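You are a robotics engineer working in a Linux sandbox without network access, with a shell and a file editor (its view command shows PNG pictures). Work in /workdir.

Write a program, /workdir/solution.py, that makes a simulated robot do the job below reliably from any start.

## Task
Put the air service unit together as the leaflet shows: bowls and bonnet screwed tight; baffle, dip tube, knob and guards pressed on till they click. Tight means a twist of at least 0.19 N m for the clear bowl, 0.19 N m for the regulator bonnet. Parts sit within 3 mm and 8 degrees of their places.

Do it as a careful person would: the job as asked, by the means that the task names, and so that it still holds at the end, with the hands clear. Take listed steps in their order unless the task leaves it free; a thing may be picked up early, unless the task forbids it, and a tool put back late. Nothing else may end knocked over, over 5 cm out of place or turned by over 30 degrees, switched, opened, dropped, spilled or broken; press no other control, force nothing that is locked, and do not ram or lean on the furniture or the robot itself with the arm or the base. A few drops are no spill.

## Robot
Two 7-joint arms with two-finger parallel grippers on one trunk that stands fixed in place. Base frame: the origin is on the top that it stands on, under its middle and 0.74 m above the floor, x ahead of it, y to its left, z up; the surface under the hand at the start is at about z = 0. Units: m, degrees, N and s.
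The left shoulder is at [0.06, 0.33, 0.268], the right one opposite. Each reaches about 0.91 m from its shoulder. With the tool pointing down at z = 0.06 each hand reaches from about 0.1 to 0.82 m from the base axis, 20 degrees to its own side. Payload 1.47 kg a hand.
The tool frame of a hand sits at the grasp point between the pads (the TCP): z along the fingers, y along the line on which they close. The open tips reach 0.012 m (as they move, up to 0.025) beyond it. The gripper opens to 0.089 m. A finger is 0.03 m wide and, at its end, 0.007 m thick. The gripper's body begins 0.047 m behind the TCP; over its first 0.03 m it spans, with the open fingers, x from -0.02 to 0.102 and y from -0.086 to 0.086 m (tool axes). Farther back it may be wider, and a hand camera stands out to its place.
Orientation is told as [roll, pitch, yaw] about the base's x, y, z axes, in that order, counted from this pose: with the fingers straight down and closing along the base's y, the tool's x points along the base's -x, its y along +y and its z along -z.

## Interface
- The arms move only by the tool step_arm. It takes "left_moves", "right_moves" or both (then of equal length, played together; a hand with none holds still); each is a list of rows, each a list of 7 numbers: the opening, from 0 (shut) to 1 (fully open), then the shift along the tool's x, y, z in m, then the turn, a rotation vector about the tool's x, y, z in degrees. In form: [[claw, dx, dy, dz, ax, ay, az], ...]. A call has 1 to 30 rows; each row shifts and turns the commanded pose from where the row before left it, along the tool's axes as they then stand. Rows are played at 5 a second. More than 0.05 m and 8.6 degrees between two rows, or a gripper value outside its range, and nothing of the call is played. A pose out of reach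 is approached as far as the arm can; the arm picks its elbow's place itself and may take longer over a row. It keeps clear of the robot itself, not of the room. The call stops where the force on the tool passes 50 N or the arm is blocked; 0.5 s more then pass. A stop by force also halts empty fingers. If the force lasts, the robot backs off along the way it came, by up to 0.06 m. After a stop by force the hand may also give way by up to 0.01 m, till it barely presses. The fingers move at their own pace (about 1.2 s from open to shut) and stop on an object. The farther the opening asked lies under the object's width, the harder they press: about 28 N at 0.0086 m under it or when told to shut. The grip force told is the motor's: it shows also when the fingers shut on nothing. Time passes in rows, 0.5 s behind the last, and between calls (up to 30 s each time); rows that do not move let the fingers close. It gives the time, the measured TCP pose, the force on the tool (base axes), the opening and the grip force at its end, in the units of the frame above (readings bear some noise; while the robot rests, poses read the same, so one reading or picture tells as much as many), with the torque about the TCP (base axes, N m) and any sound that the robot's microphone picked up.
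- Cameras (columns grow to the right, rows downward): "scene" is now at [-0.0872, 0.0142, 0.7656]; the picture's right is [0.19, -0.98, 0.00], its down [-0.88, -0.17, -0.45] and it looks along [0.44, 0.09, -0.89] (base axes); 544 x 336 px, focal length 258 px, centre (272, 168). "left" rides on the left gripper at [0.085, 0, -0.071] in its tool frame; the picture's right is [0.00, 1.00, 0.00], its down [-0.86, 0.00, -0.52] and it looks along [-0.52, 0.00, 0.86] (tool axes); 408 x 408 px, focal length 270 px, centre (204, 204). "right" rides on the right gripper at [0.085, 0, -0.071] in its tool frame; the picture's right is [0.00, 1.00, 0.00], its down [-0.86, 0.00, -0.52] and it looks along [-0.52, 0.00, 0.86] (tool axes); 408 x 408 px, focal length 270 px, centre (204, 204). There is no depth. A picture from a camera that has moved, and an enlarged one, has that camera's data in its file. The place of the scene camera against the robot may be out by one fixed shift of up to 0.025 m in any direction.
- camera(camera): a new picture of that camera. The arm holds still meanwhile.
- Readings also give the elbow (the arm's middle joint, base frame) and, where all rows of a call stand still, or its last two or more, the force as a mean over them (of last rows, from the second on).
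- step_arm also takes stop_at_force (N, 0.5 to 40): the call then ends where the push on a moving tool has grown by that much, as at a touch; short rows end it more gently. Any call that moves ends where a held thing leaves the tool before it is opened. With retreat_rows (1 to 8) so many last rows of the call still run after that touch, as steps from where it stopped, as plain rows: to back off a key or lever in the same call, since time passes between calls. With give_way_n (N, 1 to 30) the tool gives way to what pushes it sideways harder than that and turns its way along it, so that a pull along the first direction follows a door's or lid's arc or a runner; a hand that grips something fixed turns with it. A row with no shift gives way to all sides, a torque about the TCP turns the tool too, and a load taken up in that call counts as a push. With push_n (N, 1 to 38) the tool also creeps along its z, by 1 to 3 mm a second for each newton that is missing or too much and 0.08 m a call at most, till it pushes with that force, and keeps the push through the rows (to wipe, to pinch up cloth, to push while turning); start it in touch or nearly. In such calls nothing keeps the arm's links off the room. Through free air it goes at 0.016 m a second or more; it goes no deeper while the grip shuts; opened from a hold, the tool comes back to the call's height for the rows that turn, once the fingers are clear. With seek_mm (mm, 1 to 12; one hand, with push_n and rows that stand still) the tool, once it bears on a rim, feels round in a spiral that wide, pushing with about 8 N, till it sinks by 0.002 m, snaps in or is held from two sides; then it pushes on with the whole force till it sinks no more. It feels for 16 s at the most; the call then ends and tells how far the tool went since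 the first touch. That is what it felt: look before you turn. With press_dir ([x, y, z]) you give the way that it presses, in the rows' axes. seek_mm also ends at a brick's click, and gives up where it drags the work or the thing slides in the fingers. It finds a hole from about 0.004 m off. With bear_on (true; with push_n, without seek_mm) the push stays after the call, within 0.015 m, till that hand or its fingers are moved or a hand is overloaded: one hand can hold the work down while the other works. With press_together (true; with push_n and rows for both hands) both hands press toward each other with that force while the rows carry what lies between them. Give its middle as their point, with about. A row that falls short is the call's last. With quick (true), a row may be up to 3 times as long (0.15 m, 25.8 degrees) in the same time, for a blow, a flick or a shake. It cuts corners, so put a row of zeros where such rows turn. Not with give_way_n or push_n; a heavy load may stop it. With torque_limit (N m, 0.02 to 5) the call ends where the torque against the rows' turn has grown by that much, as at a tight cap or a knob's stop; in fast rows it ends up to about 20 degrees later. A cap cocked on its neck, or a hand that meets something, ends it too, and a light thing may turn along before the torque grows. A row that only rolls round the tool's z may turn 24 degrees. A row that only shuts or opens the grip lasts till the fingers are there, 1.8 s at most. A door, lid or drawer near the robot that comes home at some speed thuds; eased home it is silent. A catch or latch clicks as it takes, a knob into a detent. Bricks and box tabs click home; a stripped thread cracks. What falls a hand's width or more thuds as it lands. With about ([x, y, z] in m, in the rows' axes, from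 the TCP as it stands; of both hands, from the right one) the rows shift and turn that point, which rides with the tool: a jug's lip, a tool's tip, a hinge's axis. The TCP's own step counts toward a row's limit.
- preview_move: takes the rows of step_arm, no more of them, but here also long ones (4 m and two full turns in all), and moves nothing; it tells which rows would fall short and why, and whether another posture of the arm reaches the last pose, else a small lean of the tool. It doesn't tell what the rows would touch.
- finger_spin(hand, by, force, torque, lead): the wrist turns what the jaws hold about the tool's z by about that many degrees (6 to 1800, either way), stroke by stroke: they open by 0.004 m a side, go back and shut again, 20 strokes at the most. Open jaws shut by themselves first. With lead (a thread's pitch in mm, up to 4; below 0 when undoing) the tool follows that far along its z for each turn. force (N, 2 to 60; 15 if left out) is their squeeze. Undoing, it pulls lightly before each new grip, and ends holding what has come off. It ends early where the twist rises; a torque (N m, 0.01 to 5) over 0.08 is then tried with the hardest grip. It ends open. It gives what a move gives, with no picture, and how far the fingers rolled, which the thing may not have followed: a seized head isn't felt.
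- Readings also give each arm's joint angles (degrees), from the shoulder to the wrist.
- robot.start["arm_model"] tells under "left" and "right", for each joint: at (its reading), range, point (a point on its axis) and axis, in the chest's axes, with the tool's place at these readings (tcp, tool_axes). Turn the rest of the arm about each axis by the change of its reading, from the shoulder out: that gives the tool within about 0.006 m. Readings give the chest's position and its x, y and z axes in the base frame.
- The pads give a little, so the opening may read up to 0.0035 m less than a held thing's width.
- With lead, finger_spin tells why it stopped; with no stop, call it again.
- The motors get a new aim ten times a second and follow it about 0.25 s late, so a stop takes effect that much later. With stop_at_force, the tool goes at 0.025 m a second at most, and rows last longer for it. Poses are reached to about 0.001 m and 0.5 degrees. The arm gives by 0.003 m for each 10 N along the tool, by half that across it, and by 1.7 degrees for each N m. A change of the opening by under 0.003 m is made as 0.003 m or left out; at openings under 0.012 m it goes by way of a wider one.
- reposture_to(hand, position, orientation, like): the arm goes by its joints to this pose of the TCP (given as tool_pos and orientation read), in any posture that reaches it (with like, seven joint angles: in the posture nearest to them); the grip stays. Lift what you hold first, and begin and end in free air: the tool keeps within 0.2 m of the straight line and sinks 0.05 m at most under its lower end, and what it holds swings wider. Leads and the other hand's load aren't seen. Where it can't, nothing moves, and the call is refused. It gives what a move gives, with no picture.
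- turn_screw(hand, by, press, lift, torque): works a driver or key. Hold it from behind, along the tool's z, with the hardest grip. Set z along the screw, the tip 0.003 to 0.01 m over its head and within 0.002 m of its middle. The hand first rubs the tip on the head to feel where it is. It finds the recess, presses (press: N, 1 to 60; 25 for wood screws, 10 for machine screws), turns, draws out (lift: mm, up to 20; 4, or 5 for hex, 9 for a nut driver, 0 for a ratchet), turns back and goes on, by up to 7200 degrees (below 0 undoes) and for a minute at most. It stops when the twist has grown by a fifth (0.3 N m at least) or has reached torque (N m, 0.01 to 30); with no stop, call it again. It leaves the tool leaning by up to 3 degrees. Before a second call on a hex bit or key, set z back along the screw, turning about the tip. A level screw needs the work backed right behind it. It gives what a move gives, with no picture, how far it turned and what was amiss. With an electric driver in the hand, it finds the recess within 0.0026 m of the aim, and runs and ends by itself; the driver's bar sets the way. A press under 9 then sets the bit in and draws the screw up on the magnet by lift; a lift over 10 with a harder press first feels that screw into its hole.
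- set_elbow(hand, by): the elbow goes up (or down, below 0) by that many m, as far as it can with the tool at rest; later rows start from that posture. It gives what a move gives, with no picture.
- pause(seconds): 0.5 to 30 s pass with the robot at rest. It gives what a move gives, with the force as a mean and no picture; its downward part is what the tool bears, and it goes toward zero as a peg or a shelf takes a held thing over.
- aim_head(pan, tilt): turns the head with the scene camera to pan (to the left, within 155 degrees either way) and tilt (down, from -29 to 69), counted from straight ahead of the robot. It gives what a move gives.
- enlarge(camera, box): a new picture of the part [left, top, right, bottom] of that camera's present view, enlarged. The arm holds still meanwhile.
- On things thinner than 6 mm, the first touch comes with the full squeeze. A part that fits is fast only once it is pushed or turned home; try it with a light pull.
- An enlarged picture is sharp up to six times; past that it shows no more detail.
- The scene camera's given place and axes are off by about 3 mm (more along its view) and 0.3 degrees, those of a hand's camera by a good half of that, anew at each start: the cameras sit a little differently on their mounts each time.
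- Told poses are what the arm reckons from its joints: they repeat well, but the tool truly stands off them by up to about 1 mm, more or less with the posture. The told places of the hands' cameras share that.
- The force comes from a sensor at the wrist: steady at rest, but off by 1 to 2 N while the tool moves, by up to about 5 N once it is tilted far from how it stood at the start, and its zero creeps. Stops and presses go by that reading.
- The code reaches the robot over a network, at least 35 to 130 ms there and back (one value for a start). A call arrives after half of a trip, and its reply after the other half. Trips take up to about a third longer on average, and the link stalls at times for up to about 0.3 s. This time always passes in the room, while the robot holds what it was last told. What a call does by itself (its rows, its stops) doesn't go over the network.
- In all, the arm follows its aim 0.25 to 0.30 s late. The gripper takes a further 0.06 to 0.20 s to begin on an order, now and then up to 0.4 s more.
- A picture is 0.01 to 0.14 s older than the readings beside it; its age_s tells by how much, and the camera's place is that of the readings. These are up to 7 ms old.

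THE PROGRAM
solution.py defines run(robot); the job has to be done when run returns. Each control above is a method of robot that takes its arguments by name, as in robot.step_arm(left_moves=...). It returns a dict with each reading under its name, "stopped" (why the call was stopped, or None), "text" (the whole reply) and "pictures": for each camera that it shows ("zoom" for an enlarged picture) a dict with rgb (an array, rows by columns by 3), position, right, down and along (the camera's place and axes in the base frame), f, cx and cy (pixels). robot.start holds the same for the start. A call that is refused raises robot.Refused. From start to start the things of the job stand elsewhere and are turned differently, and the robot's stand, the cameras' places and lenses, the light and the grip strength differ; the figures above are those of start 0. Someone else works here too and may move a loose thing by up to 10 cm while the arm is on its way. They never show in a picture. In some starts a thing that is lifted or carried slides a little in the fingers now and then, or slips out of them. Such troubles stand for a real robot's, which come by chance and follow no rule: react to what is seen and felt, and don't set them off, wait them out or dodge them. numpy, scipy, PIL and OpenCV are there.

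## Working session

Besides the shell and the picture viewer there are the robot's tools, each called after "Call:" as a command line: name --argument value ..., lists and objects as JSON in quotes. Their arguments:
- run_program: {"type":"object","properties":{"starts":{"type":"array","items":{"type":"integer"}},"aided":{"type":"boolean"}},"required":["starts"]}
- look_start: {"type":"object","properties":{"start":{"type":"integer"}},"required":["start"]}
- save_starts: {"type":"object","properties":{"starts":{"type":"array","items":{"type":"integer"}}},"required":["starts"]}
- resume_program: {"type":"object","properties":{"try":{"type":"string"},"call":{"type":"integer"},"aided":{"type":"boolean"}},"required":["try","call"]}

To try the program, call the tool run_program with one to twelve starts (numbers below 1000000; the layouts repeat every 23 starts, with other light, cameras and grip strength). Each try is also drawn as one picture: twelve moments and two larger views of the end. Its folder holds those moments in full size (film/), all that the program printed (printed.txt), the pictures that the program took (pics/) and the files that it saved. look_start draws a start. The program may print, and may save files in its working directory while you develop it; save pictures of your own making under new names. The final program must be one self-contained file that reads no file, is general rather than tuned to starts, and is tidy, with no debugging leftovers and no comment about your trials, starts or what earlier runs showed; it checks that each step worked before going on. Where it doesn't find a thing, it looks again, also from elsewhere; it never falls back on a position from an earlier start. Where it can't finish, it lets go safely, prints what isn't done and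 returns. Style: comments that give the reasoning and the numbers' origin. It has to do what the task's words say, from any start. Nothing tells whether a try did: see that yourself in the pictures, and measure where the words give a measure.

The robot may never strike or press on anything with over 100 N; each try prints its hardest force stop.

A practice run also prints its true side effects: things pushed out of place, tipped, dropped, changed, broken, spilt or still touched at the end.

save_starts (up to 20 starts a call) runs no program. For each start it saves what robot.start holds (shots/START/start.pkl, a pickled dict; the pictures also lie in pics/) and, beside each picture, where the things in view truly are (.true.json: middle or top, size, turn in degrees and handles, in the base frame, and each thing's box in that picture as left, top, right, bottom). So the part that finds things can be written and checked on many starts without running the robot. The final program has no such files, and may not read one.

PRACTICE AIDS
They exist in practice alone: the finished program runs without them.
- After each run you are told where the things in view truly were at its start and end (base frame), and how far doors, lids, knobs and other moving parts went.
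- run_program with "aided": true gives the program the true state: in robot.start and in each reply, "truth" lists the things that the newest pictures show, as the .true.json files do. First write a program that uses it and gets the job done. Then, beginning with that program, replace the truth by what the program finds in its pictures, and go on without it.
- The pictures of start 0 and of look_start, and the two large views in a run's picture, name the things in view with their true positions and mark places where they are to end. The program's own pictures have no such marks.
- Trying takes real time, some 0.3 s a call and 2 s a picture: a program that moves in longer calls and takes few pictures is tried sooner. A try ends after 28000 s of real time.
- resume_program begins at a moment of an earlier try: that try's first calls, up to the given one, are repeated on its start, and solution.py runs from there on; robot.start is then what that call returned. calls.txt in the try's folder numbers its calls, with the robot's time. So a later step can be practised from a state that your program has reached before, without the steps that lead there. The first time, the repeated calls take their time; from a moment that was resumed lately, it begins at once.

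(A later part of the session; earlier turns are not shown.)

```bash
cd /workdir && cat src/80_handling.py src/90_job.py
```

```text
# ---------------------------------------------------------------- handling parts

class Handler(Bench):
    """Finds parts, takes them and puts them down."""

    def __init__(self, robot):
        super().__init__(robot)
        self.planner = None

    def set_up(self, kinds):
        self.find_unit()
        self.room.parts = [Part(kind) for kind in kinds]
        self.planner = Planner(self.room, self.hands)
        for hand in sorted(self.hands, key=lambda hand: hand.chain.mirror * self.room.origin[1]):
            self.calibrate(hand)
        for hand in self.hands:
            self.park(hand)

    # -- finding

    def look_down_on(self, spot, yaw):
        for hand in sorted(self.hands, key=lambda hand: norm(hand.chain.points[0] - spot)):
            offs = np.array([0, 30, -30, 60, -60, 90, -90] * 2)
            axes = np.array([leaning(lean, yaw + off) for lean, off in zip([25] * 7 + [0] * 7, offs)])
            positions = spot - axes @ (hand.camera[0] + 0.4 * hand.camera[1][:, 2])
            try:
                self.park(hand.other)
                hand.go(positions, axes, costs=np.abs(offs) / 90 + np.repeat([0, 0.3], 7), gap=FULL_GAP)
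                hand.open(FULL_GAP)
                look_round(hand)
                return
            except Trouble:
                continue

    def search(self, missing):
        """Look over the mat, from more and more places, till `missing()` lists no part."""
        for part in missing():
            if part.base is None and part.last_seen is not None:
                self.look_down_on(flat(part.last_seen), 0)
        for hand in self.hands:
            if missing():
                self.park(hand)
                hand.open(FULL_GAP)
                look_round(hand)
        spots = [(0.1, -0.38), (0.1, 0.38), (0.1, 0), (-0.15, 0), (-0.2, -0.2), (-0.2, 0.2), (-0.2, -0.47), (-0.2, 0.47)]
        for yaw in (0, 90, -90):
            for x, y in spots:
                if missing():
                    self.look_down_on(self.room.place([x, y, 0]), yaw)

    def survey(self, wanted):
        """Account for every part. One that stays hidden is given up until its turn comes: its
        neighbour may be gone by then."""
        def missing():
            return [part for part in self.room.parts if part.base is None
                    and (not part.given_up or part.kind is wanted and not self.room.at_hand(wanted))]

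        self.search(missing)
        for part in missing():
            part.given_up = True
        if not self.room.at_hand(wanted):
            raise Trouble(f"the {wanted.name} is not to be found")

    # -- taking and putting down

    def come_down(self, pick):
        """Measure the part, come halfway, measure it again and come all the way."""
        part, hand, grip, axes = pick.part, pick.hand, pick.grip, pick.axes
        for rise in (0.035, 0):
            pose = measure(hand, part) if in_sight(hand, part, part.base, part.axis) else (part.base, part.axis)
            if pose is None:
                raise Surprise
            part.base, part.axis = pose
            if abs(part.axis[2]) < 0.99:
                axes = swing(flat(axes @ grip.axis), flat(part.axis)) @ axes
            if not hand.feel(grip.tool_at(part.base, axes) + rise * unit(pick.rise), axes):
                raise Trouble(f"the hand was held up on its way to the {part.kind.name}")

    def take(self, pick):
        part, hand, grip = pick.part, pick.hand, pick.grip
        if pick.stow is not hand.other.parked:
            self.park(hand)
            hand.other.parked = pick.stow
        self.park(hand.other)
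        hand.open(pick.gap)
        part.base, part.axis = pick.end
        hand.travel(pick.posture, (pick.position() + pick.rise, pick.axes))
        if look_round(hand) or not second_look(hand, part):
            raise Surprise
        with hand.dipping(unit(pick.rise)):
            try:
                self.come_down(pick)
                if pick.sweep is not None:
                    hand.feel(hand.aim[0] + pick.sweep)
                    log("swept", part.kind.name, pick.sweep, hand.pose[0], hand.reading("force"))
                    part.base = part.base + hand.aim[0] - pick.position()
                    return part.lose()
                opening, least = part.kind.squeeze(grip.gap)
                hand.open(opening)
                log("gripped", part.kind.name, hand.gap * 1000, grip.gap * 1000, hand.reading("grip_force"), (hand.pose[0] - hand.aim[0]) * 1000, hand.reading("force"))
                if not least < hand.gap < grip.gap + 0.002:
                    raise Trouble(f"the fingers did not close on the {part.kind.name} as they should")
            except Trouble:
                part.lose()
                hand.open(pick.gap)
                raise
            position, axes = hand.pose
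            part.grip, part.marks = Grip((part.base - position) @ axes * [1, 0, 1], grip.axis, grip.gap), None
            hand.part, hand.pick, part.hand = part, pick, hand
            self.check_grip(hand)
        self.check_grip(hand)

    def check_grip(self, hand):
        """Whether the part still sits in the fingers as it was taken. One that has slid is to be put
        down as it lay and taken anew, which is surer than going by an estimate of how it sits now."""
        part = hand.part
        if in_sight(hand, part, *hand.held()):
            if part.marks is None:
                part.marks = GripMarks(hand)
            elif part.marks.moved(hand):
                hand.still(5)   # time for the fingers to close, should they be empty
                part.slid, hand.pick.lean_down = True, hand.pick.lean
                log("slid", part.kind.name)
        hand.check_hold()
        return not part.slid

    def let_go(self, hand):
        part = hand.part
        part.base, part.axis = hand.held()
        hand.open(part.grip.gap + MARGIN)
        hand.part = part.hand = None

    def put_down(self, hand):
        """Set the held part on a free spot, feeling for the mat. One that has slid may hang lower
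        by up to its length, and may topple when it is let go."""
        part = hand.part
        extra = part.shape.height * part.slid
        hand.travel_to_any(self.planner.put_down(part, hand, part.grip, hand.pick.lean_down, hand.pose[0], HOVER + extra / 2))
        if look_round(hand):
            raise Surprise
        if not self.check_grip(hand) and not extra:
            return
        position = hand.aim[0] - (HOVER + extra / 2) * Z
        with hand.dipping():
            if not hand.feel(position + (0.015 + extra) * Z) and not part.slid:
                part.slid = True
                hand.check_hold()
                raise Trouble(f"the {part.kind.name} met something before the mat")
            hand.feel(position - 0.006 * Z, step=0.002)
            log("put down", part.kind.name, (hand.pose[0] - position) * 1000, hand.reading("force"), true_in_hand(hand))
            hand.check_hold()
            self.let_go(hand)
        part.base, part.axis = part.kind.settled(part.base, part.axis)
        if part.slid:
            part.lose()

    def fetch(self, kind):
        """Get a part of this kind to hang upright from a hand; returns the hand."""
        for _ in range(10):
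            hand = next((hand for hand in self.hands if hand.part), None)
            if hand and hand.pick.lean_down is None:
                return hand
            if hand:
                self.put_down(hand)
                continue
            self.survey(kind)
            pick = self.planner.plan(self.room.at_hand(kind))
            log("plan", pick.part.kind.name, pick.hand.side, pick.cost, pick.lean, pick.lean_down, pick.grip.base * 1000, pick.grip.gap * 1000, pick.gap * 1000, pick.rise, pick.sweep, pick.posture, pick.stow)
            try:
                self.take(pick)
            except Trouble as trouble:
                self.planner.failures += [pick] * (not isinstance(trouble, Surprise))
                raise
        raise Trouble(f"the {kind.name} won't stand up")

    def take_stock(self):
        """After trouble: a hand that has lost its part opens, and the part counts as missing."""
        for hand in self.hands:
            if hand.part:
                hand.still(5)
                if not hand.holds():
                    hand.part.lose()
                    hand.open(FULL_GAP)

    def withdraw(self):
        """Put down what is still held, and take the hands clear."""
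        for hand in sorted(self.hands, key=lambda hand: hand.part is None) * 3 if self.room else ():
            try:
                if hand.part:
                    hand.pick.lean_down = hand.pick.lean
                    self.put_down(hand)
                self.park(hand)
            except Trouble:
                self.take_stock()
        for hand in self.hands:
            if hand.part:   # no free spot is to be had: it goes on whatever is under it
                with hand.dipping():
                    hand.feel(flat(hand.aim[0]))
                    self.let_go(hand)


# ---------------------------------------------------------------- the job

@dataclass
class Step:
    kind: Kind
    station: str
    seat: float      # height of the part's foot when it is home, in mm
    how: str = "set"
    rest: float = 0  # how far above its seat the hand can set it down, in mm


# The leaflet's order. The seats follow from the heights of the bosses and of the parts below. The
# poppet spring drops into a bore that is too narrow for the fingers, and the diaphragm's soft hub
# passes over the poppet's stem only when it isn't squeezed.
STEPS = [Step(RING, "filter", 66), Step(ELEMENT, "filter", 76), Step(BAFFLE, "filter", 110, "press", 2),
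         Step(DIP_TUBE, "oiler", 66, "press", 1.5),
         Step(POPPET_SPRING, "regulator", 56, rest=20), Step(POPPET, "regulator", 71),
         Step(DIAPHRAGM, "regulator", 82, rest=3.5),
         Step(MAIN_SPRING, "regulator", 87), Step(BUTTON, "regulator", 117), Step(BONNET, "regulator", 72, "screw", 6),
         Step(KNOB, "regulator", 134, "press", 2),
         Step(BOWL, "filter", 56, "screw", 6), Step(BOWL, "oiler", 56, "screw", 6),
         Step(GUARD, "filter", 56, "press", 1.5), Step(GUARD, "oiler", 56, "press", 1.5)]

PITCH = 2        # mm; the threads are three turns long
TIGHT = 0.3      # N m; half as much again as the 0.19 that is asked for
ATTEMPTS = 20    # at each step


class Fitter(Handler):
    """Puts the parts on the unit."""

    def top_of(self, station):
        """The height of the highest thing on a station."""
        centre = self.room.station(station)
        return max([STATION_SHAPES[station].height] + [part.base[2] + part.shape.height for part in self.room.parts
                                                       if part.fitted and norm(flat(part.base - centre)) < 0.02])

    def seat(self, hand, step, above=0.0):
        """Each hand goes by where it saw the stations itself, which takes out its own errors."""
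        return hand.stations[step.station] + (step.seat + above) * MM * Z

    def come_over(self, hand, step):
        """Bring the hand to where it would hold the part 30 mm over all that is on its station."""
        grip, rest = hand.part.grip if hand.part else upright_grip(step.kind), self.seat(hand, step, step.rest)
        rise = (self.top_of(step.station) - rest[2] + 0.03) * Z
        axes = np.array([leaning(0, yaw) for yaw in YAWS])
        positions = grip.tool_at(rest, axes)
        beside = [solid for solid in self.room.solids() if norm(flat(solid.centre - rest)) > 0.02 and solid.reach < 0.1 or solid.reach > 0.2]
        ways = hand.approaches(positions, axes, gripper_balls(grip.gap + 0.008), beside, rise)
        hand.travel_to_any([(positions[k] + rise, axes[k], posture) for _, k, posture, _ in ways])

    def lower(self, hand, step):
        """Lower the held part onto its station; tells whether it got down. The fits are close, so
        it often stops on a chamfer: a light push that gives way sideways takes it in."""
        position = hand.part.grip.tool_at(self.seat(hand, step, step.rest), hand.aim[1])

        def left_to_go():
            return hand.pose[0][2] - position[2] if hand.holds() else 0

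        hand.feel(hand.aim[0] - 0.015 * Z)
        hand.feel(position - 0.004 * Z, step=0.002)
        log("lowered", step.kind.name, (hand.pose[0] - position) * 1000, hand.reading("force"), hand.reading("moment"))
        before = math.inf
        while 0.0025 < left_to_go() < before - 0.001:
            before = left_to_go()
            if before > 0.015:
                hand.push(8, 3, give_way_n=2)
                hand.feel(flat(hand.aim[0]) + (position[2] - 0.004) * Z, step=0.002)
            if left_to_go() > 0.0025:
                hand.push(8, 8, give_way_n=2)
            log("eased", (hand.pose[0] - position) * 1000, hand.reading("force"), hand.reading("orientation"))
        if left_to_go() > 0.0025:
            hand.push(8, 5, seek_mm=3)
            log("sought", (hand.pose[0] - position) * 1000, hand.reading("force"), hand.reading("orientation"))
        return left_to_go() < 0.0025

    def seen_on_station(self, hand, step, above):
        """Whether the part's outline shows that far above its seat, give or take 3 mm."""
        seat, shape, boss = self.seat(hand, step, above), step.kind.shape, self.room.station("regulator")
        picture = close_up(hand, seat + shape.height / 2 * Z, 0.012 + 0.55 * shape.diagonal)
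        screens = hand.fingers() + [Tube(boss, boss + RIMS["regulator"][0] * Z, 0.02, 0.008)]
        base, _, share = fit_shape([picture], shape, seat, Z, shifts([X, Y], 0.001) + shifts([Z], 0.002), screens,
                                   widths=(10, 7, 5, 3, 2))
        log("sits", step.kind.name, (base - seat) * 1000, share, true_at(step, seat))
        keep_seat(picture, step, seat, hand)  #DEV
        return share > 0.3 and abs(base[2] - seat[2]) < 0.003

    def check_station(self, hand, step, part, above, felt):
        """Look for the part on its station, from two more sides if need be, and then on the mat.
        If it shows in neither place, what was felt decides."""
        for _ in range(3):
            if self.seen_on_station(hand, step, above):
                return
            facings = [turn(Z, yaw) @ hand.aim[1] for yaw in (120, -120, 70, -70)]
            with suppress(NoWay):
                hand.go([hand.aim[0]] * len(facings), facings, costs=(0, 0.3, 0.6, 0.6))
        seat = part.base
        part.lose()
        self.search(lambda: [part] * (part.base is None))
        if part.base is not None or not felt:
            raise Trouble(f"the {step.kind.name} did not stay on the unit")
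        part.base, part.axis, part.fitted = seat, Z, True

    def place(self, step):
        """Fetch a part and leave it on its station; returns the hand and the part."""
        hand = self.fetch(step.kind)
        part = hand.part
        self.come_over(hand, step)
        if not self.check_grip(hand):
            raise Trouble(f"the {step.kind.name} has slid in the fingers")
        save_state(self)
        with hand.dipping():
            if not self.lower(hand, step):
                part.slid, hand.pick.lean_down = True, 0
                raise Trouble(f"the {step.kind.name} does not go down")
            felt = hand.holds()
            self.let_go(hand)
        part.base, part.axis, part.fitted = self.room.station(step.station) + step.seat * MM * Z, Z, True
        hand.open(FULL_GAP)
        self.check_station(hand, step, part, step.rest if step.how != "set" else 0, felt)
        return hand, part

    def press(self, hand, step, since):
        """Press the part home with the fingertips, harder and harder till it clicks. The pads'
        friction would not do for that. A guard is reached on either side of its bowl."""
        gap = 2 * BOWL.shape.radius + 0.001 if step.kind is GUARD else 0
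        home = self.seat(hand, step) + (step.kind.shape.height + tip_reach(gap)) * Z
        wide = gap and gap + MARGIN
        hand.open(wide)
        hand.feel(home + 0.008 * Z)
        hand.open(gap)
        hand.feel(home - 0.005 * Z, step=0.002)
        log("touch", (hand.pose[0] - home) * 1000, hand.gap)
        for force in (14, 18, 22, 26, 30, 34, 38, 38):
            if not self.link.clicked(since) and -0.003 < hand.pose[0][2] - home[2] < 0.009:
                hand.push(force, 8, give_way_n=6 if gap else 3)
                log("press", force, (hand.pose[0] - home) * 1000, hand.reading("force"), hand.reading("orientation"), hand.gap)
        hand.open(wide)   # pads that rub on the bowl would wedge as they rise
        if not self.link.clicked(since):
            raise Trouble(f"the {step.kind.name} did not click")

    def spin(self, hand, degrees, **how):
        reply = self.link.call("finger_spin", hand=hand.side, by=degrees, lead=math.copysign(PITCH, degrees), force=20, **how)
        hand.aim, hand.opening = (hand.pose[0], frame(-Z, hand.pose[1][:, 0])), hand.gap
        log("spun", reply["fingers rolled"], hand.pose[0] * 1000, hand.reading("orientation"))
        return abs(reply["fingers rolled"]), "torque" in (reply["stopped"] or "")

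    def screw(self, hand, step, part):
        """Turn the part down till the twist reaches TIGHT. If it does so well before the thread's
        three turns are made, the part is cocked and is backed off."""
        grip, tight = upright_grip(step.kind), False
        hand.open(grip.gap + MARGIN)
        if not hand.feel(grip.tool_at(self.seat(hand, step, max(0, step.rest - PITCH * part.turned / 360)), hand.aim[1])):
            raise Trouble(f"the fingers can't get round the {step.kind.name}")
        for _ in range(4):
            if not tight:
                rolled, tight = self.spin(hand, 1440, torque=TIGHT)
                part.turned += rolled
        if not tight:
            raise Trouble(f"the {step.kind.name} did not take its thread")
        if part.turned < 2.4 * 360:
            self.spin(hand, -part.turned - 180, torque=2 * TIGHT)
            part.turned = 0
            hand.open(grip.gap + MARGIN)
            raise Trouble(f"the {step.kind.name} jammed in its thread")

    def fasten(self, hand, step, part, since):
        with hand.dipping():
            if step.how == "press":
                self.press(hand, step, since)
            else:
                self.screw(hand, step, part)
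        hand.open(FULL_GAP)
        self.check_station(hand, step, part, 0, True)

    def complete(self, step):
        hand = part = since = None
        for attempt in range(ATTEMPTS):
            save_state(self)
            try:
                if not (part and part.fitted):
                    since = len(self.link.sounds)
                    hand, part = self.place(step)
                if step.how != "set":
                    if attempt or norm(flat(hand.aim[0] - self.seat(hand, step))) > 0.01:
                        self.come_over(hand, step)
                    self.fasten(hand, step, part, since)
                return
            except (Trouble, ValueError) as trouble:   # a fit with nothing to go on raises the latter
                print(f"{step.kind.name}: {trouble}")
                self.take_stock()
        raise Trouble(f"gave up on the {step.kind.name}")


def run(robot):
    fitter, to_do = Fitter(robot), list(STEPS)
    try:
        fitter.set_up([step.kind for step in STEPS])
        while to_do:
            fitter.complete(to_do[0])
            to_do.pop(0)
    except (Trouble, ValueError) as trouble:
        print(f"Stopped: {trouble}. Not done:", ", ".join(f"{step.kind.name} on the {step.station}" for step in to_do))
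    else:
        print("The unit is put together.")
    finally:
        fitter.withdraw()
```

```bash
cd /workdir && cat src/50_arm.py
```

```text
# ---------------------------------------------------------------- the arms

FULL_GAP = 0.089
HALF_FINGER = 0.016   # half a finger's width
HOVER = 0.09          # the hand comes straight down on things from this far above them
TOUCH = 4.0           # N; above what the force reading is off by while the tool moves
SWINGS = (0, -35, 35, -70, 70)   # the elbow's places that are tried
DICE = np.random.default_rng(0)


def tip_reach(gap):
    """How far the tips stand beyond the TCP: the fingers swing on links 55 mm long, and reach
    farthest (25.7 mm) at an opening of 18 mm."""
    return 0.0257 - 0.055 + math.sqrt(0.055 ** 2 - ((gap - 0.018) / 2) ** 2)


def gripper_balls(gap):
    """Balls (x, y, z, radius in the tool's axes) that fill the gripper at this opening."""
    tip, pad = tip_reach(gap), gap / 2
    knuckle = (0.048 + 0.36 * gap, -0.040 - 0.33 * gap)
    side = [(x, pad + 0.0035, tip - z, 0.004) for x in np.linspace(-0.013, 0.013, 5)
            for z in (0.003, 0.009, 0.016, 0.024, 0.033, 0.042)]
    side += [(0, pad + 0.007, tip - z, 0.008) for z in (0.018, 0.028, 0.038)]
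    side += [(0, y, z, 0.012) for y, z in spaced((pad + 0.009, tip - 0.047), knuckle, 4)]
    side += [(x, y, -0.055, 0.009) for x in (-0.015, 0.015) for y in (0.008, 0.025, 0.042)]
    side += [(0, 0.030, -0.072, 0.025), (0, 0.022, -0.100, 0.032), (0, 0.015, -0.130, 0.037)]
    middle = [(0, 0, -0.072, 0.025), (-0.045, 0, -0.099, 0.027),   # palm, and the box on its back
              (0.094, 0, -0.081, 0.021), (0.07, 0, -0.097, 0.01), (0.05, 0, -0.11, 0.01)]   # camera
    return np.vstack([side, np.array(side) * [1, -1, 1, 1], middle])


def leaning(lean, yaw):
    """Tool axes with the camera toward the heading `yaw` and its side raised by `lean`."""
    return turn(Z, yaw) @ turn(Y, -lean) @ frame(-Z, X)


def carried(balls, positions, axes):
    """The centres of tool-fixed balls for a batch of tool poses."""
    return positions[:, None] + balls[:, :3] @ axes.transpose(0, 2, 1)


def nearest(a, a_radii, b, b_radii):
    """The least gap between two sets of balls, for each member of a batch."""
    square = (a * a).sum(-1)[..., :, None] + (b * b).sum(-1)[..., None, :] - 2 * a @ np.swapaxes(b, -1, -2)
    return (np.sqrt(np.maximum(square, 0)) - a_radii[:, None] - b_radii).min((-1, -2))


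class Chain:
    """An arm's joints, from the model that the robot tells; works on batches of postures."""

    COLUMN, UPPER, FORE, WRIST = slice(0, 7), slice(7, 13), slice(13, 26), slice(26, 31)

    def __init__(self, start, side):
        model, chest = start["arm_model"][side], np.array(start["chest axes"]).T
        self.at, (self.low, self.high) = np.array(model["at"]), np.array(model["range"]).T
        self.points = np.array(model["point"]) @ chest.T + start["chest position"]
        self.joints = np.array([unit(a) for a in model["axis"]]) @ chest.T
        self.tcp = chest @ model["tcp"] + start["chest position"]
        self.tool = Rotation.from_matrix(chest @ np.array(model["tool_axes"]).T).as_matrix()
        self.mirror = -1 if side == "left" else 1

    def forward(self, postures):
        """Joint points, joint axes, TCP and tool axes."""
        postures = np.atleast_2d(postures)
        rotation, shift = np.tile(np.eye(3), (len(postures), 1, 1)), np.zeros((len(postures), 3))
        points, joints = np.empty((2, len(postures), 7, 3))
        for j, (point, joint) in enumerate(zip(self.points, self.joints)):
            points[:, j], joints[:, j] = rotation @ point + shift, rotation @ joint
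            by, cross = np.radians(postures[:, j] - self.at[j])[:, None, None], np.cross(np.eye(3), joint)
            rotation = rotation @ (np.eye(3) + np.sin(by) * cross + (1 - np.cos(by)) * (cross @ cross))
            shift = points[:, j] - rotation @ point
        return points, joints, rotation @ self.tcp + shift, rotation @ self.tool

    def solve(self, positions, axes, postures, rounds=25):
        """Damped Newton steps to these tool poses. The third joint, which swings the elbow, is kept."""
        postures, free = np.array(postures, float), [0, 1, 3, 4, 5, 6]
        for _ in range(rounds):
            points, joints, tcp, tool = self.forward(postures)
            twist = Rotation.from_matrix(axes @ tool.transpose(0, 2, 1)).as_rotvec()
            miss = np.hstack([positions - tcp, 0.3 * twist])
            slopes = np.concatenate([np.cross(joints, tcp[:, None] - points), 0.3 * joints], 2)[:, free]
            step = np.linalg.solve(slopes @ slopes.transpose(0, 2, 1) + 1e-4 * np.eye(6), slopes @ miss[..., None])[..., 0]
            postures[:, free] += np.degrees(step / np.maximum(1, 2 * np.abs(step).max(1, keepdims=True)))
        postures[:, ::2] = (postures[:, ::2] + 180) % 360 - 180
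        inside = ((postures > self.low + 6) & (postures < self.high - 6)).all(1)
        return postures, inside & (np.linalg.norm(miss, axis=1) < 5e-4)

    def postures(self, positions, axes, swings):
        """Elbow-up postures that reach these poses, and the number of the pose that each reaches."""
        wrists = positions - 0.25 * axes[:, :, 2] - self.points[0]
        bearings = self.mirror * np.degrees(np.arctan2(wrists[:, 1], wrists[:, 0]))
        seeds = [(bearing - s, -10, s, 125, roll, 65, 0) for bearing in bearings for s in swings for roll in (-45, 45)]
        which = np.repeat(np.arange(len(positions)), 2 * len(swings))
        found, good = self.solve(positions[which], axes[which], seeds)
        good[1::2] &= ~(good[::2] & (np.abs(found[::2] - found[1::2]).max(1) < 2))
        return found[good], which[good]

    def balls(self, postures):
        """Balls that fill the arm (the links sit beside their joints), and the tool's pose."""
        points, joints, tcp, tool = self.forward(postures)
        shoulder, elbow, wrist, flange = points[:, 1], points[:, 3], points[:, 4], points[:, 6]
        up, fore = (points[:, 2] - shoulder) / 0.293, joints[:, 4] * self.mirror
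        a, b, c = (joints[:, j] * self.mirror for j in (1, 3, 5))
        links = [(shoulder - 0.23 * Z, shoulder, 0.052, 6), (shoulder - 0.02 * a, shoulder, 0.052, 1),
                 (shoulder + 0.085 * a, shoulder + 0.085 * a + 0.12 * up, 0.052, 3),
                 (shoulder + 0.13 * up, shoulder + 0.23 * up, 0.052, 3),
                 (elbow + 0.02 * b, elbow - 0.085 * b, 0.052, 3),
                 (elbow - 0.08 * b + 0.05 * fore, wrist - 0.25 * fore - 0.075 * b, 0.05, 2),
                 (wrist - 0.26 * fore, wrist - 0.14 * fore, 0.045, 4),
                 (wrist - 0.11 * fore - 0.045 * c, wrist - 0.07 * c, 0.04, 4),
                 (wrist, flange - 0.095 * tool[:, :, 2], 0.047, 3), (flange - 0.05 * tool[:, :, 2], flange, 0.042, 2)]
        centres = np.stack([p + k * (q - p) for p, q, _, n in links for k in np.linspace(0, 1, n)], 1)
        return centres, np.concatenate([[r] * n for _, _, r, n in links]), tcp, tool


class Hand:
    """One arm with its gripper and camera. `aim` is the commanded pose, which the robot keeps from
    call to call; the tool itself rests up to a millimetre off it."""

    def __init__(self, link, side):
        self.link, self.side, self.chain = link, side, Chain(link.reply, side)
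        self.room = self.other = self.part = self.pick = None
        self.parked, self.stows = None, []   # where it waits, and the postures in which it could
        self.aim, self.opening = self.pose, FULL_GAP
        self.fix, self.stations = np.zeros(6), None
        self.lens = Picture(link.reply["pictures"][side])
        position, axes = self.pose
        self.camera = axes.T @ (self.lens.eye - position), axes.T @ self.lens.axes

    def reading(self, name):
        return np.array(self.link.reply[f"{self.side}_{name}"], float)

    @property
    def pose(self):
        turned = Rotation.from_euler("xyz", self.reading("orientation"), degrees=True)
        return self.reading("tool_pos"), turned.as_matrix() @ TOOL_DOWN

    @property
    def posture(self):
        return self.reading("joint angles")

    @property
    def gap(self):
        return float(self.reading("finger_gap"))

    def held(self):
        """Where the held part's foot is, and its axis."""
        position, axes = self.pose
        return position + axes @ self.part.grip.base, axes @ self.part.grip.axis

    def holds(self):
        return self.part is not None and self.gap > self.part.kind.squeeze(self.part.grip.gap)[1]

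    def check_hold(self):
        if not self.holds():
            raise Trouble(f"the {self.part.kind.name} slipped out of the fingers")

    # -- seeing

    def view(self, pose=None):
        position, axes = self.pose if pose is None else pose
        return View(position + axes @ self.camera[0], axes @ self.camera[1], self.lens.f,
                    self.lens.middle, self.lens.size, self.fix)

    def look(self, points=None, box=None):
        """A picture from this hand, enlarged round the points or to the box if either is given. The
        camera's told place is off by a millimetre or two in a way that doesn't turn with the hand,
        so it is reckoned from the tool's instead."""
        picture = self.link.picture(self.side, box if points is None else self.view().box_round(points))
        picture.told_eye = self.pose[0] + picture.told_axes @ self.camera[1].T @ self.camera[0]
        picture.mount(self.fix)
        return picture

    def fingers(self):
        position, axes = self.pose
        tip, pad = tip_reach(self.gap), self.gap / 2
        return [Box((-HALF_FINGER, y, -0.05), (HALF_FINGER, y + 0.010, tip), position, axes)
                for y in (pad, -pad - 0.010)]

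    def in_the_way(self):
        """Clouds of points whose hulls hide the gripper, and what it holds, in its own pictures."""
        position, axes = self.pose
        tip, pad = tip_reach(self.gap), self.gap / 2
        finger = [(pad, tip), (pad + 0.008, tip), (pad, tip - 0.05), (pad + 0.015, tip - 0.05), (pad + 0.015, tip - 0.014)]
        links = [(pad, tip - 0.05), (pad + 0.004, tip - 0.034), (pad + 0.02, tip - 0.034), (0.004, -0.06),
                 (0.064 + 0.36 * self.gap, -0.032 - 0.33 * self.gap), (0.064 + 0.36 * self.gap, -0.08), (0.004, -0.08)]
        clouds = [[(x, side * y, z) for y, z in outline for x in (-half, half)]
                  for outline, half in ((finger, HALF_FINGER), (links, 0.02)) for side in (1, -1)]
        held = self.part.shape.solids(*self.held()) if self.part else []
        return [position + np.array(cloud) @ axes.T for cloud in clouds] + [solid.points() for solid in held]

    # -- keeping clear

    def robot_solids(self):
        """The mast, and the arms' feet with the plugs behind them."""
        feet = [flat(hand.chain.points[0]) for hand in (self, self.other)]
        return MAST + [Rod(foot, foot + 0.012 * Z, 0.065) for foot in feet] + [
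            Box((-0.115, -0.03, 0), (0, 0.03, 0.065), foot) for foot in feet]

    def tool_balls(self, gap=None):
        balls = gripper_balls(self.gap if gap is None else gap)
        if self.part is None:
            return balls
        points = self.part.shape.surface(self.part.grip.base, self.part.grip.axis, 10).reshape(-1, 3)
        if self.part.slid:   # it may have swung any way between the pads
            points = np.vstack([points @ turn(Y, swung) for swung in range(-90, 91, 30)])[::3]
            points = points[points[:, 2] > -0.04]
        return np.vstack([balls, np.hstack([points, np.full((len(points), 1), 2 * MM)])])

    def body(self, posture=None, with_tool=True):
        """The centres and radii of all this arm's balls."""
        centres, radii, tcp, tool = self.chain.balls(self.posture if posture is None else posture)
        balls = self.tool_balls()[:None if with_tool else 0]
        return np.vstack([centres[0], carried(balls, tcp, tool)[0]]), np.concatenate([radii, balls[:, 3]])

    def tool_slack(self, positions, axes, balls, solids):
        """How far the gripper stays from the solids and the robot's stand at each of these poses."""
        centres = carried(balls, positions, axes)
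        gaps = np.minimum(distance_to(solids, centres), distance_to(self.robot_solids(), centres) - 0.008)
        return (gaps - balls[:, 3]).min(1)

    def arm_slack(self, postures, balls, stows):
        """How far the arm stays from the room, from itself and from the other arm in each of these
        postures, less a margin for the coarseness of its balls."""
        centres, radii, tcp, tool = self.chain.balls(postures)
        moving, wrist, inner = slice(Chain.UPPER.start, None), Chain.WRIST, slice(0, Chain.UPPER.stop)
        gaps = np.minimum(distance_to(self.room.solids() + MAST, centres[:, moving], 0.15), centres[:, moving, 2])
        slack = (gaps - radii[moving]).min(1) - 0.008
        coarse = balls[(balls[:, 3] > 5 * MM) | (np.arange(len(balls)) % 3 == 0)]
        hand = np.concatenate([centres[:, wrist], carried(coarse, tcp, tool)], 1)
        sizes = np.concatenate([radii[wrist], coarse[:, 3]])
        slack = np.minimum(slack, nearest(hand, sizes, centres[:, inner], radii[inner]) - 0.012)
        slack = np.minimum(slack, nearest(hand[:, 5:], sizes[5:], centres[:, Chain.FORE], radii[Chain.FORE]) - 0.012)
        whole = np.concatenate([centres[:, Chain.UPPER.start:wrist.start], hand], 1)
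        sizes = np.concatenate([radii[Chain.UPPER.start:wrist.start], sizes])
        return np.minimum(slack, [nearest(whole, sizes, *self.other.body(stow)) - 0.012 for stow in stows])

    def slack(self, postures, gap=None):
        balls = self.tool_balls(gap)
        _, _, tcp, tool = self.chain.forward(postures)
        return np.minimum(self.arm_slack(postures, balls, [self.other.posture])[0],
                          self.tool_slack(tcp, tool, balls, self.room.solids() + [TABLE]))

    def strain(self, postures):
        """A cost for postures that are twisted, stretched, near a joint's end, near a singular wrist or far away."""
        room_left = np.minimum(postures - self.chain.low, self.chain.high - postures)
        return (np.abs(postures[:, 2]) / 150 + np.maximum(0, np.abs(postures[:, 4]) - 70) / 60
                + np.maximum(0, 20 - room_left).sum(1) / 15 + np.maximum(0, 20 - np.abs(postures[:, 5])) / 20
                + np.maximum(0, 75 - postures[:, 3]) / 25 + np.abs(postures - self.posture).max(1) / 600)

    def options(self, positions, axes, swings=SWINGS, gap=None, least=0.015):
        """Clear postures for free-air poses: (cost, number of the pose, posture), best first."""
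        postures, which = self.chain.postures(np.array(positions), np.array(axes), swings)
        if not len(postures):
            return []
        slack = self.slack(postures, gap)
        cost = self.strain(postures) + np.maximum(0, 0.04 - slack) * 25
        return [(cost[i], which[i], postures[i]) for i in np.argsort(cost) if slack[i] > least]

    def approaches(self, positions, axes, balls, solids, rises=HOVER * Z, tight=False):
        """Ways of coming down on these poses from `rises` above them while the other hand waits:
        (cost, number of the pose, posture above it, the other's posture), best first. The robot's
        own guard holds an arm back at a slack of 5 mm or so; only a tight spot is worth trying that."""
        rises, slack = np.broadcast_to(rises, positions.shape), np.ones(len(positions))
        for share in np.linspace(0, 1, 5):
            clear = np.flatnonzero(slack > 0.002)
            if len(clear):
                slack[clear] = np.minimum(slack[clear], self.tool_slack((positions + share * rises)[clear], axes[clear], balls, solids))
        clear = np.flatnonzero(slack > (0.002 if tight else 0.004))
        above, which = self.chain.postures((positions + rises)[clear], axes[clear], SWINGS) if len(clear) else ([], [])
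        if not len(above):
            return []
        which, stows = clear[which], self.other.stows if tight else [self.other.parked]
        below, good = self.chain.solve(positions[which], axes[which], above, rounds=8)
        spare = np.minimum(self.arm_slack(above, balls, stows), self.arm_slack(below, balls, stows)).clip(max=0.04)
        stow, spare = spare.argmax(0), spare.max(0)
        good &= (spare > (0 if tight else 0.015)) & (np.abs(above - below).max(1) < 45)
        cost = ((self.strain(above) + self.strain(below)) / 2 + (0.04 - spare) * 25
                + np.maximum(0, 0.015 - spare) * 150 + np.maximum(0, 0.015 - slack[which]) * 120)
        return [(cost[i], which[i], above[i], stows[stow[i]]) for i in np.argsort(cost) if good[i]]

    # -- moving through free air

    def route(self, goal):
        """A chain of postures to the goal with clear joint-space lines between them. The lines of a
        random road map are checked only as the shortest way comes to need them."""
        start, pace = self.posture, np.array([0.5, 0.5, 0.35, 0.4, 0.25, 0.25, 0.1]) * math.pi / 180
        ends = self.slack(np.array([start, goal]))

        def clear(a, b):
            way = spaced(a, b, int(np.abs(b - a) @ pace / 0.012) + 2)
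            need = np.minimum(0.02, np.minimum(ends[0] - 0.002 + 0.05 * np.abs(way - start) @ pace,
                                               ends[1] - 0.002 + 0.05 * np.abs(way - goal) @ pace))
            return (self.slack(way) > need).all()

        if clear(start, goal):
            return [goal]
        _, _, tcp, tool = self.chain.forward(np.array([start, goal] * 2))
        lifted, good = self.chain.solve(tcp + np.outer([0.07, 0.07, 0.16, 0.16], Z), tool, [start, goal] * 2)
        for spread in (15, 30, 50, 20, 40):
            nodes = start + DICE.random((90, 1)) * (goal - start) + DICE.normal(0, spread, (90, 7))
            nodes = np.clip(nodes - [0, 0, 0, spread / 2, 0, 0, 0], self.chain.low + 8, self.chain.high - 8)
            nodes = np.vstack([start, goal, lifted[good], nodes[self.slack(nodes) > 0.025]])
            length, known = np.abs(nodes[:, None] - nodes) @ pace + 0.15, set()
            for _ in range(150):
                before = dijkstra(length, indices=1, return_predecessors=True)[1]
                if before[0] < 0:
                    break
                way = [0]
                while way[-1] != 1:
                    way.append(before[way[-1]])
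                for a, b in zip(way, way[1:]):
                    if (a, b) not in known and not clear(nodes[a], nodes[b]):
                        length[a, b] = length[b, a] = 0
                        break
                    known.add((a, b))
                else:
                    return list(nodes[way[1:]])
        raise NoWay(f"the {self.side} arm finds no clear way")

    def travel(self, goal, pose=None):
        """Go to a posture; `pose` is the tool's exact pose there."""
        route = self.route(goal)
        while route:
            _, _, tcp, tool = self.chain.forward(spaced(self.posture, route[0], 9))
            # The robot takes a joint-space line only if the tool stays near the straight one;
            # a line that it doesn't take is halved.
            bulge = np.linalg.norm(tcp - spaced(tcp[0], tcp[-1], 9), axis=1).max()
            position, axes = (tcp[-1], tool[-1]) if len(route) > 1 or pose is None else pose
            if bulge < 0.12 and tcp[:, 2].min() > min(tcp[0, 2], tcp[-1, 2]) - 0.03 and self.reposture(position, axes, route[0]):
                route.pop(0)
            elif np.abs(route[0] - self.posture).max() > 15:
                route.insert(0, (self.posture + route[0]) / 2)
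            else:
                raise NoWay(f"the robot won't move its {self.side} arm that way")

    def travel_to_any(self, ways):
        """Go to the first of these (position, axes, posture) to which there is a way."""
        for position, axes, posture in ways[:5]:
            try:
                return self.travel(posture, (position, axes))
            except NoWay:
                continue
        raise NoWay(f"the {self.side} hand can't get where it should")

    def reposture(self, position, axes, posture):
        """One joint-space line; tells whether the robot took it."""
        angles = Rotation.from_matrix(axes @ TOOL_DOWN).as_euler("xyz", degrees=True)
        try:
            self.link.call("reposture_to", hand=self.side, position=position.tolist(),
                           orientation=angles.tolist(), like=posture.tolist())
        except Trouble:
            return False
        if self.link.reply["stopped"] or norm(self.pose[0] - position) > 0.01:
            self.aim = self.pose
            if self.part:
                self.check_hold()
            raise Trouble(f"the {self.side} arm was stopped on its way")
        self.aim = position, axes
        return True

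    def go(self, positions, axes, costs=None, **how):
        """Go to the best of these free-air poses that can be reached."""
        options = self.options(positions, axes, **how)
        if costs is not None:
            options.sort(key=lambda option: option[0] + costs[option[1]])
        self.travel_to_any([(positions[k], axes[k], posture) for _, k, posture in options])

    # -- moving along straight lines

    def rows(self, position, axes, step):
        start, facing = self.aim
        twist = Rotation.from_matrix(facing.T @ axes).as_rotvec(degrees=True)
        count = max(1, math.ceil(norm(position - start) / step), math.ceil(norm(twist) / 7))
        each, rows = Rotation.from_rotvec(twist / count, degrees=True).as_matrix(), []
        for _ in range(count):
            rows.append([self.opening / FULL_GAP, *(facing.T @ (position - start) / count), *(twist / count)])
            facing = facing @ each
        return np.array(rows).tolist()

    def play(self, rows, **how):
        return self.link.call("step_arm", **{f"{self.side}_moves": rows}, **how)

    def move(self, position, axes=None, step=0.02, **how):
        """Move in a straight line; tells whether the tool got there without being stopped."""
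        start, axes = self.aim[0], self.aim[1] if axes is None else axes
        rows = self.rows(position, axes, step)
        for first in range(0, len(rows), 30):
            if self.play(rows[first:first + 30], **how)["stopped"]:
                # A stop leaves the aim on the line, as far along as the tool got.
                way = (position - start) / max(norm(position - start), 1e-9)
                along = start + way * np.dot(self.pose[0] - start, way)
                self.aim = (along, axes) if angle(axes[:, 0], self.pose[1][:, 0]) < 1 else self.pose
                break
        else:
            self.aim = position, axes
        if norm(self.pose[0] - self.aim[0]) > 0.012:
            self.aim = self.pose
            return False
        return not self.link.reply["stopped"]

    def feel(self, position, axes=None, step=0.005):
        """Move slowly, and stop at a touch; tells whether the way was free."""
        return self.move(position, axes, step, stop_at_force=TOUCH)

    @contextmanager
    def dipping(self, up=Z):
        """Whatever happens meanwhile, the hand comes up again to this height, the given way."""
        height = self.aim[0][2]
        try:
            yield
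        finally:
            self.move(self.aim[0] + up * (height - self.aim[0][2]) / up[2], step=0.015)

    def still(self, rows, **how):
        return self.play([[self.opening / FULL_GAP, 0, 0, 0, 0, 0, 0]] * rows, **how)

    def open(self, gap):
        before, self.opening = self.opening, float(np.clip(gap, 0, FULL_GAP))
        if self.opening != before:
            self.still(1)

    def push(self, force, rows, **how):
        """Creep along the fingers till they push with this force."""
        self.still(rows, push_n=force, **how)
        self.aim = self.pose[0], self.aim[1]


class Link:
    """The robot's controls, with the newest reply and the sounds heard so far."""

    def __init__(self, robot):
        self.robot, self.reply, self.sounds = robot, robot.start, []

    def call(self, control, **arguments):
        try:
            reply = getattr(self.robot, control)(**arguments)
        except self.robot.Refused as refusal:
            raise Trouble(f"{control} was refused: {refusal}") from None
        self.reply = {**self.reply, **reply}
        if reply.get("heard"):
            self.sounds.append(str(reply["heard"]))
        return reply

    def clicked(self, since):
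        return any("snap" in sound or "click" in sound for sound in self.sounds[since:])

    def picture(self, camera, box=None):
        if box is None:
            return Picture(self.call("camera", camera=camera)["pictures"][camera])
        return Picture(self.call("enlarge", camera=camera, box=box)["pictures"]["zoom"])
```

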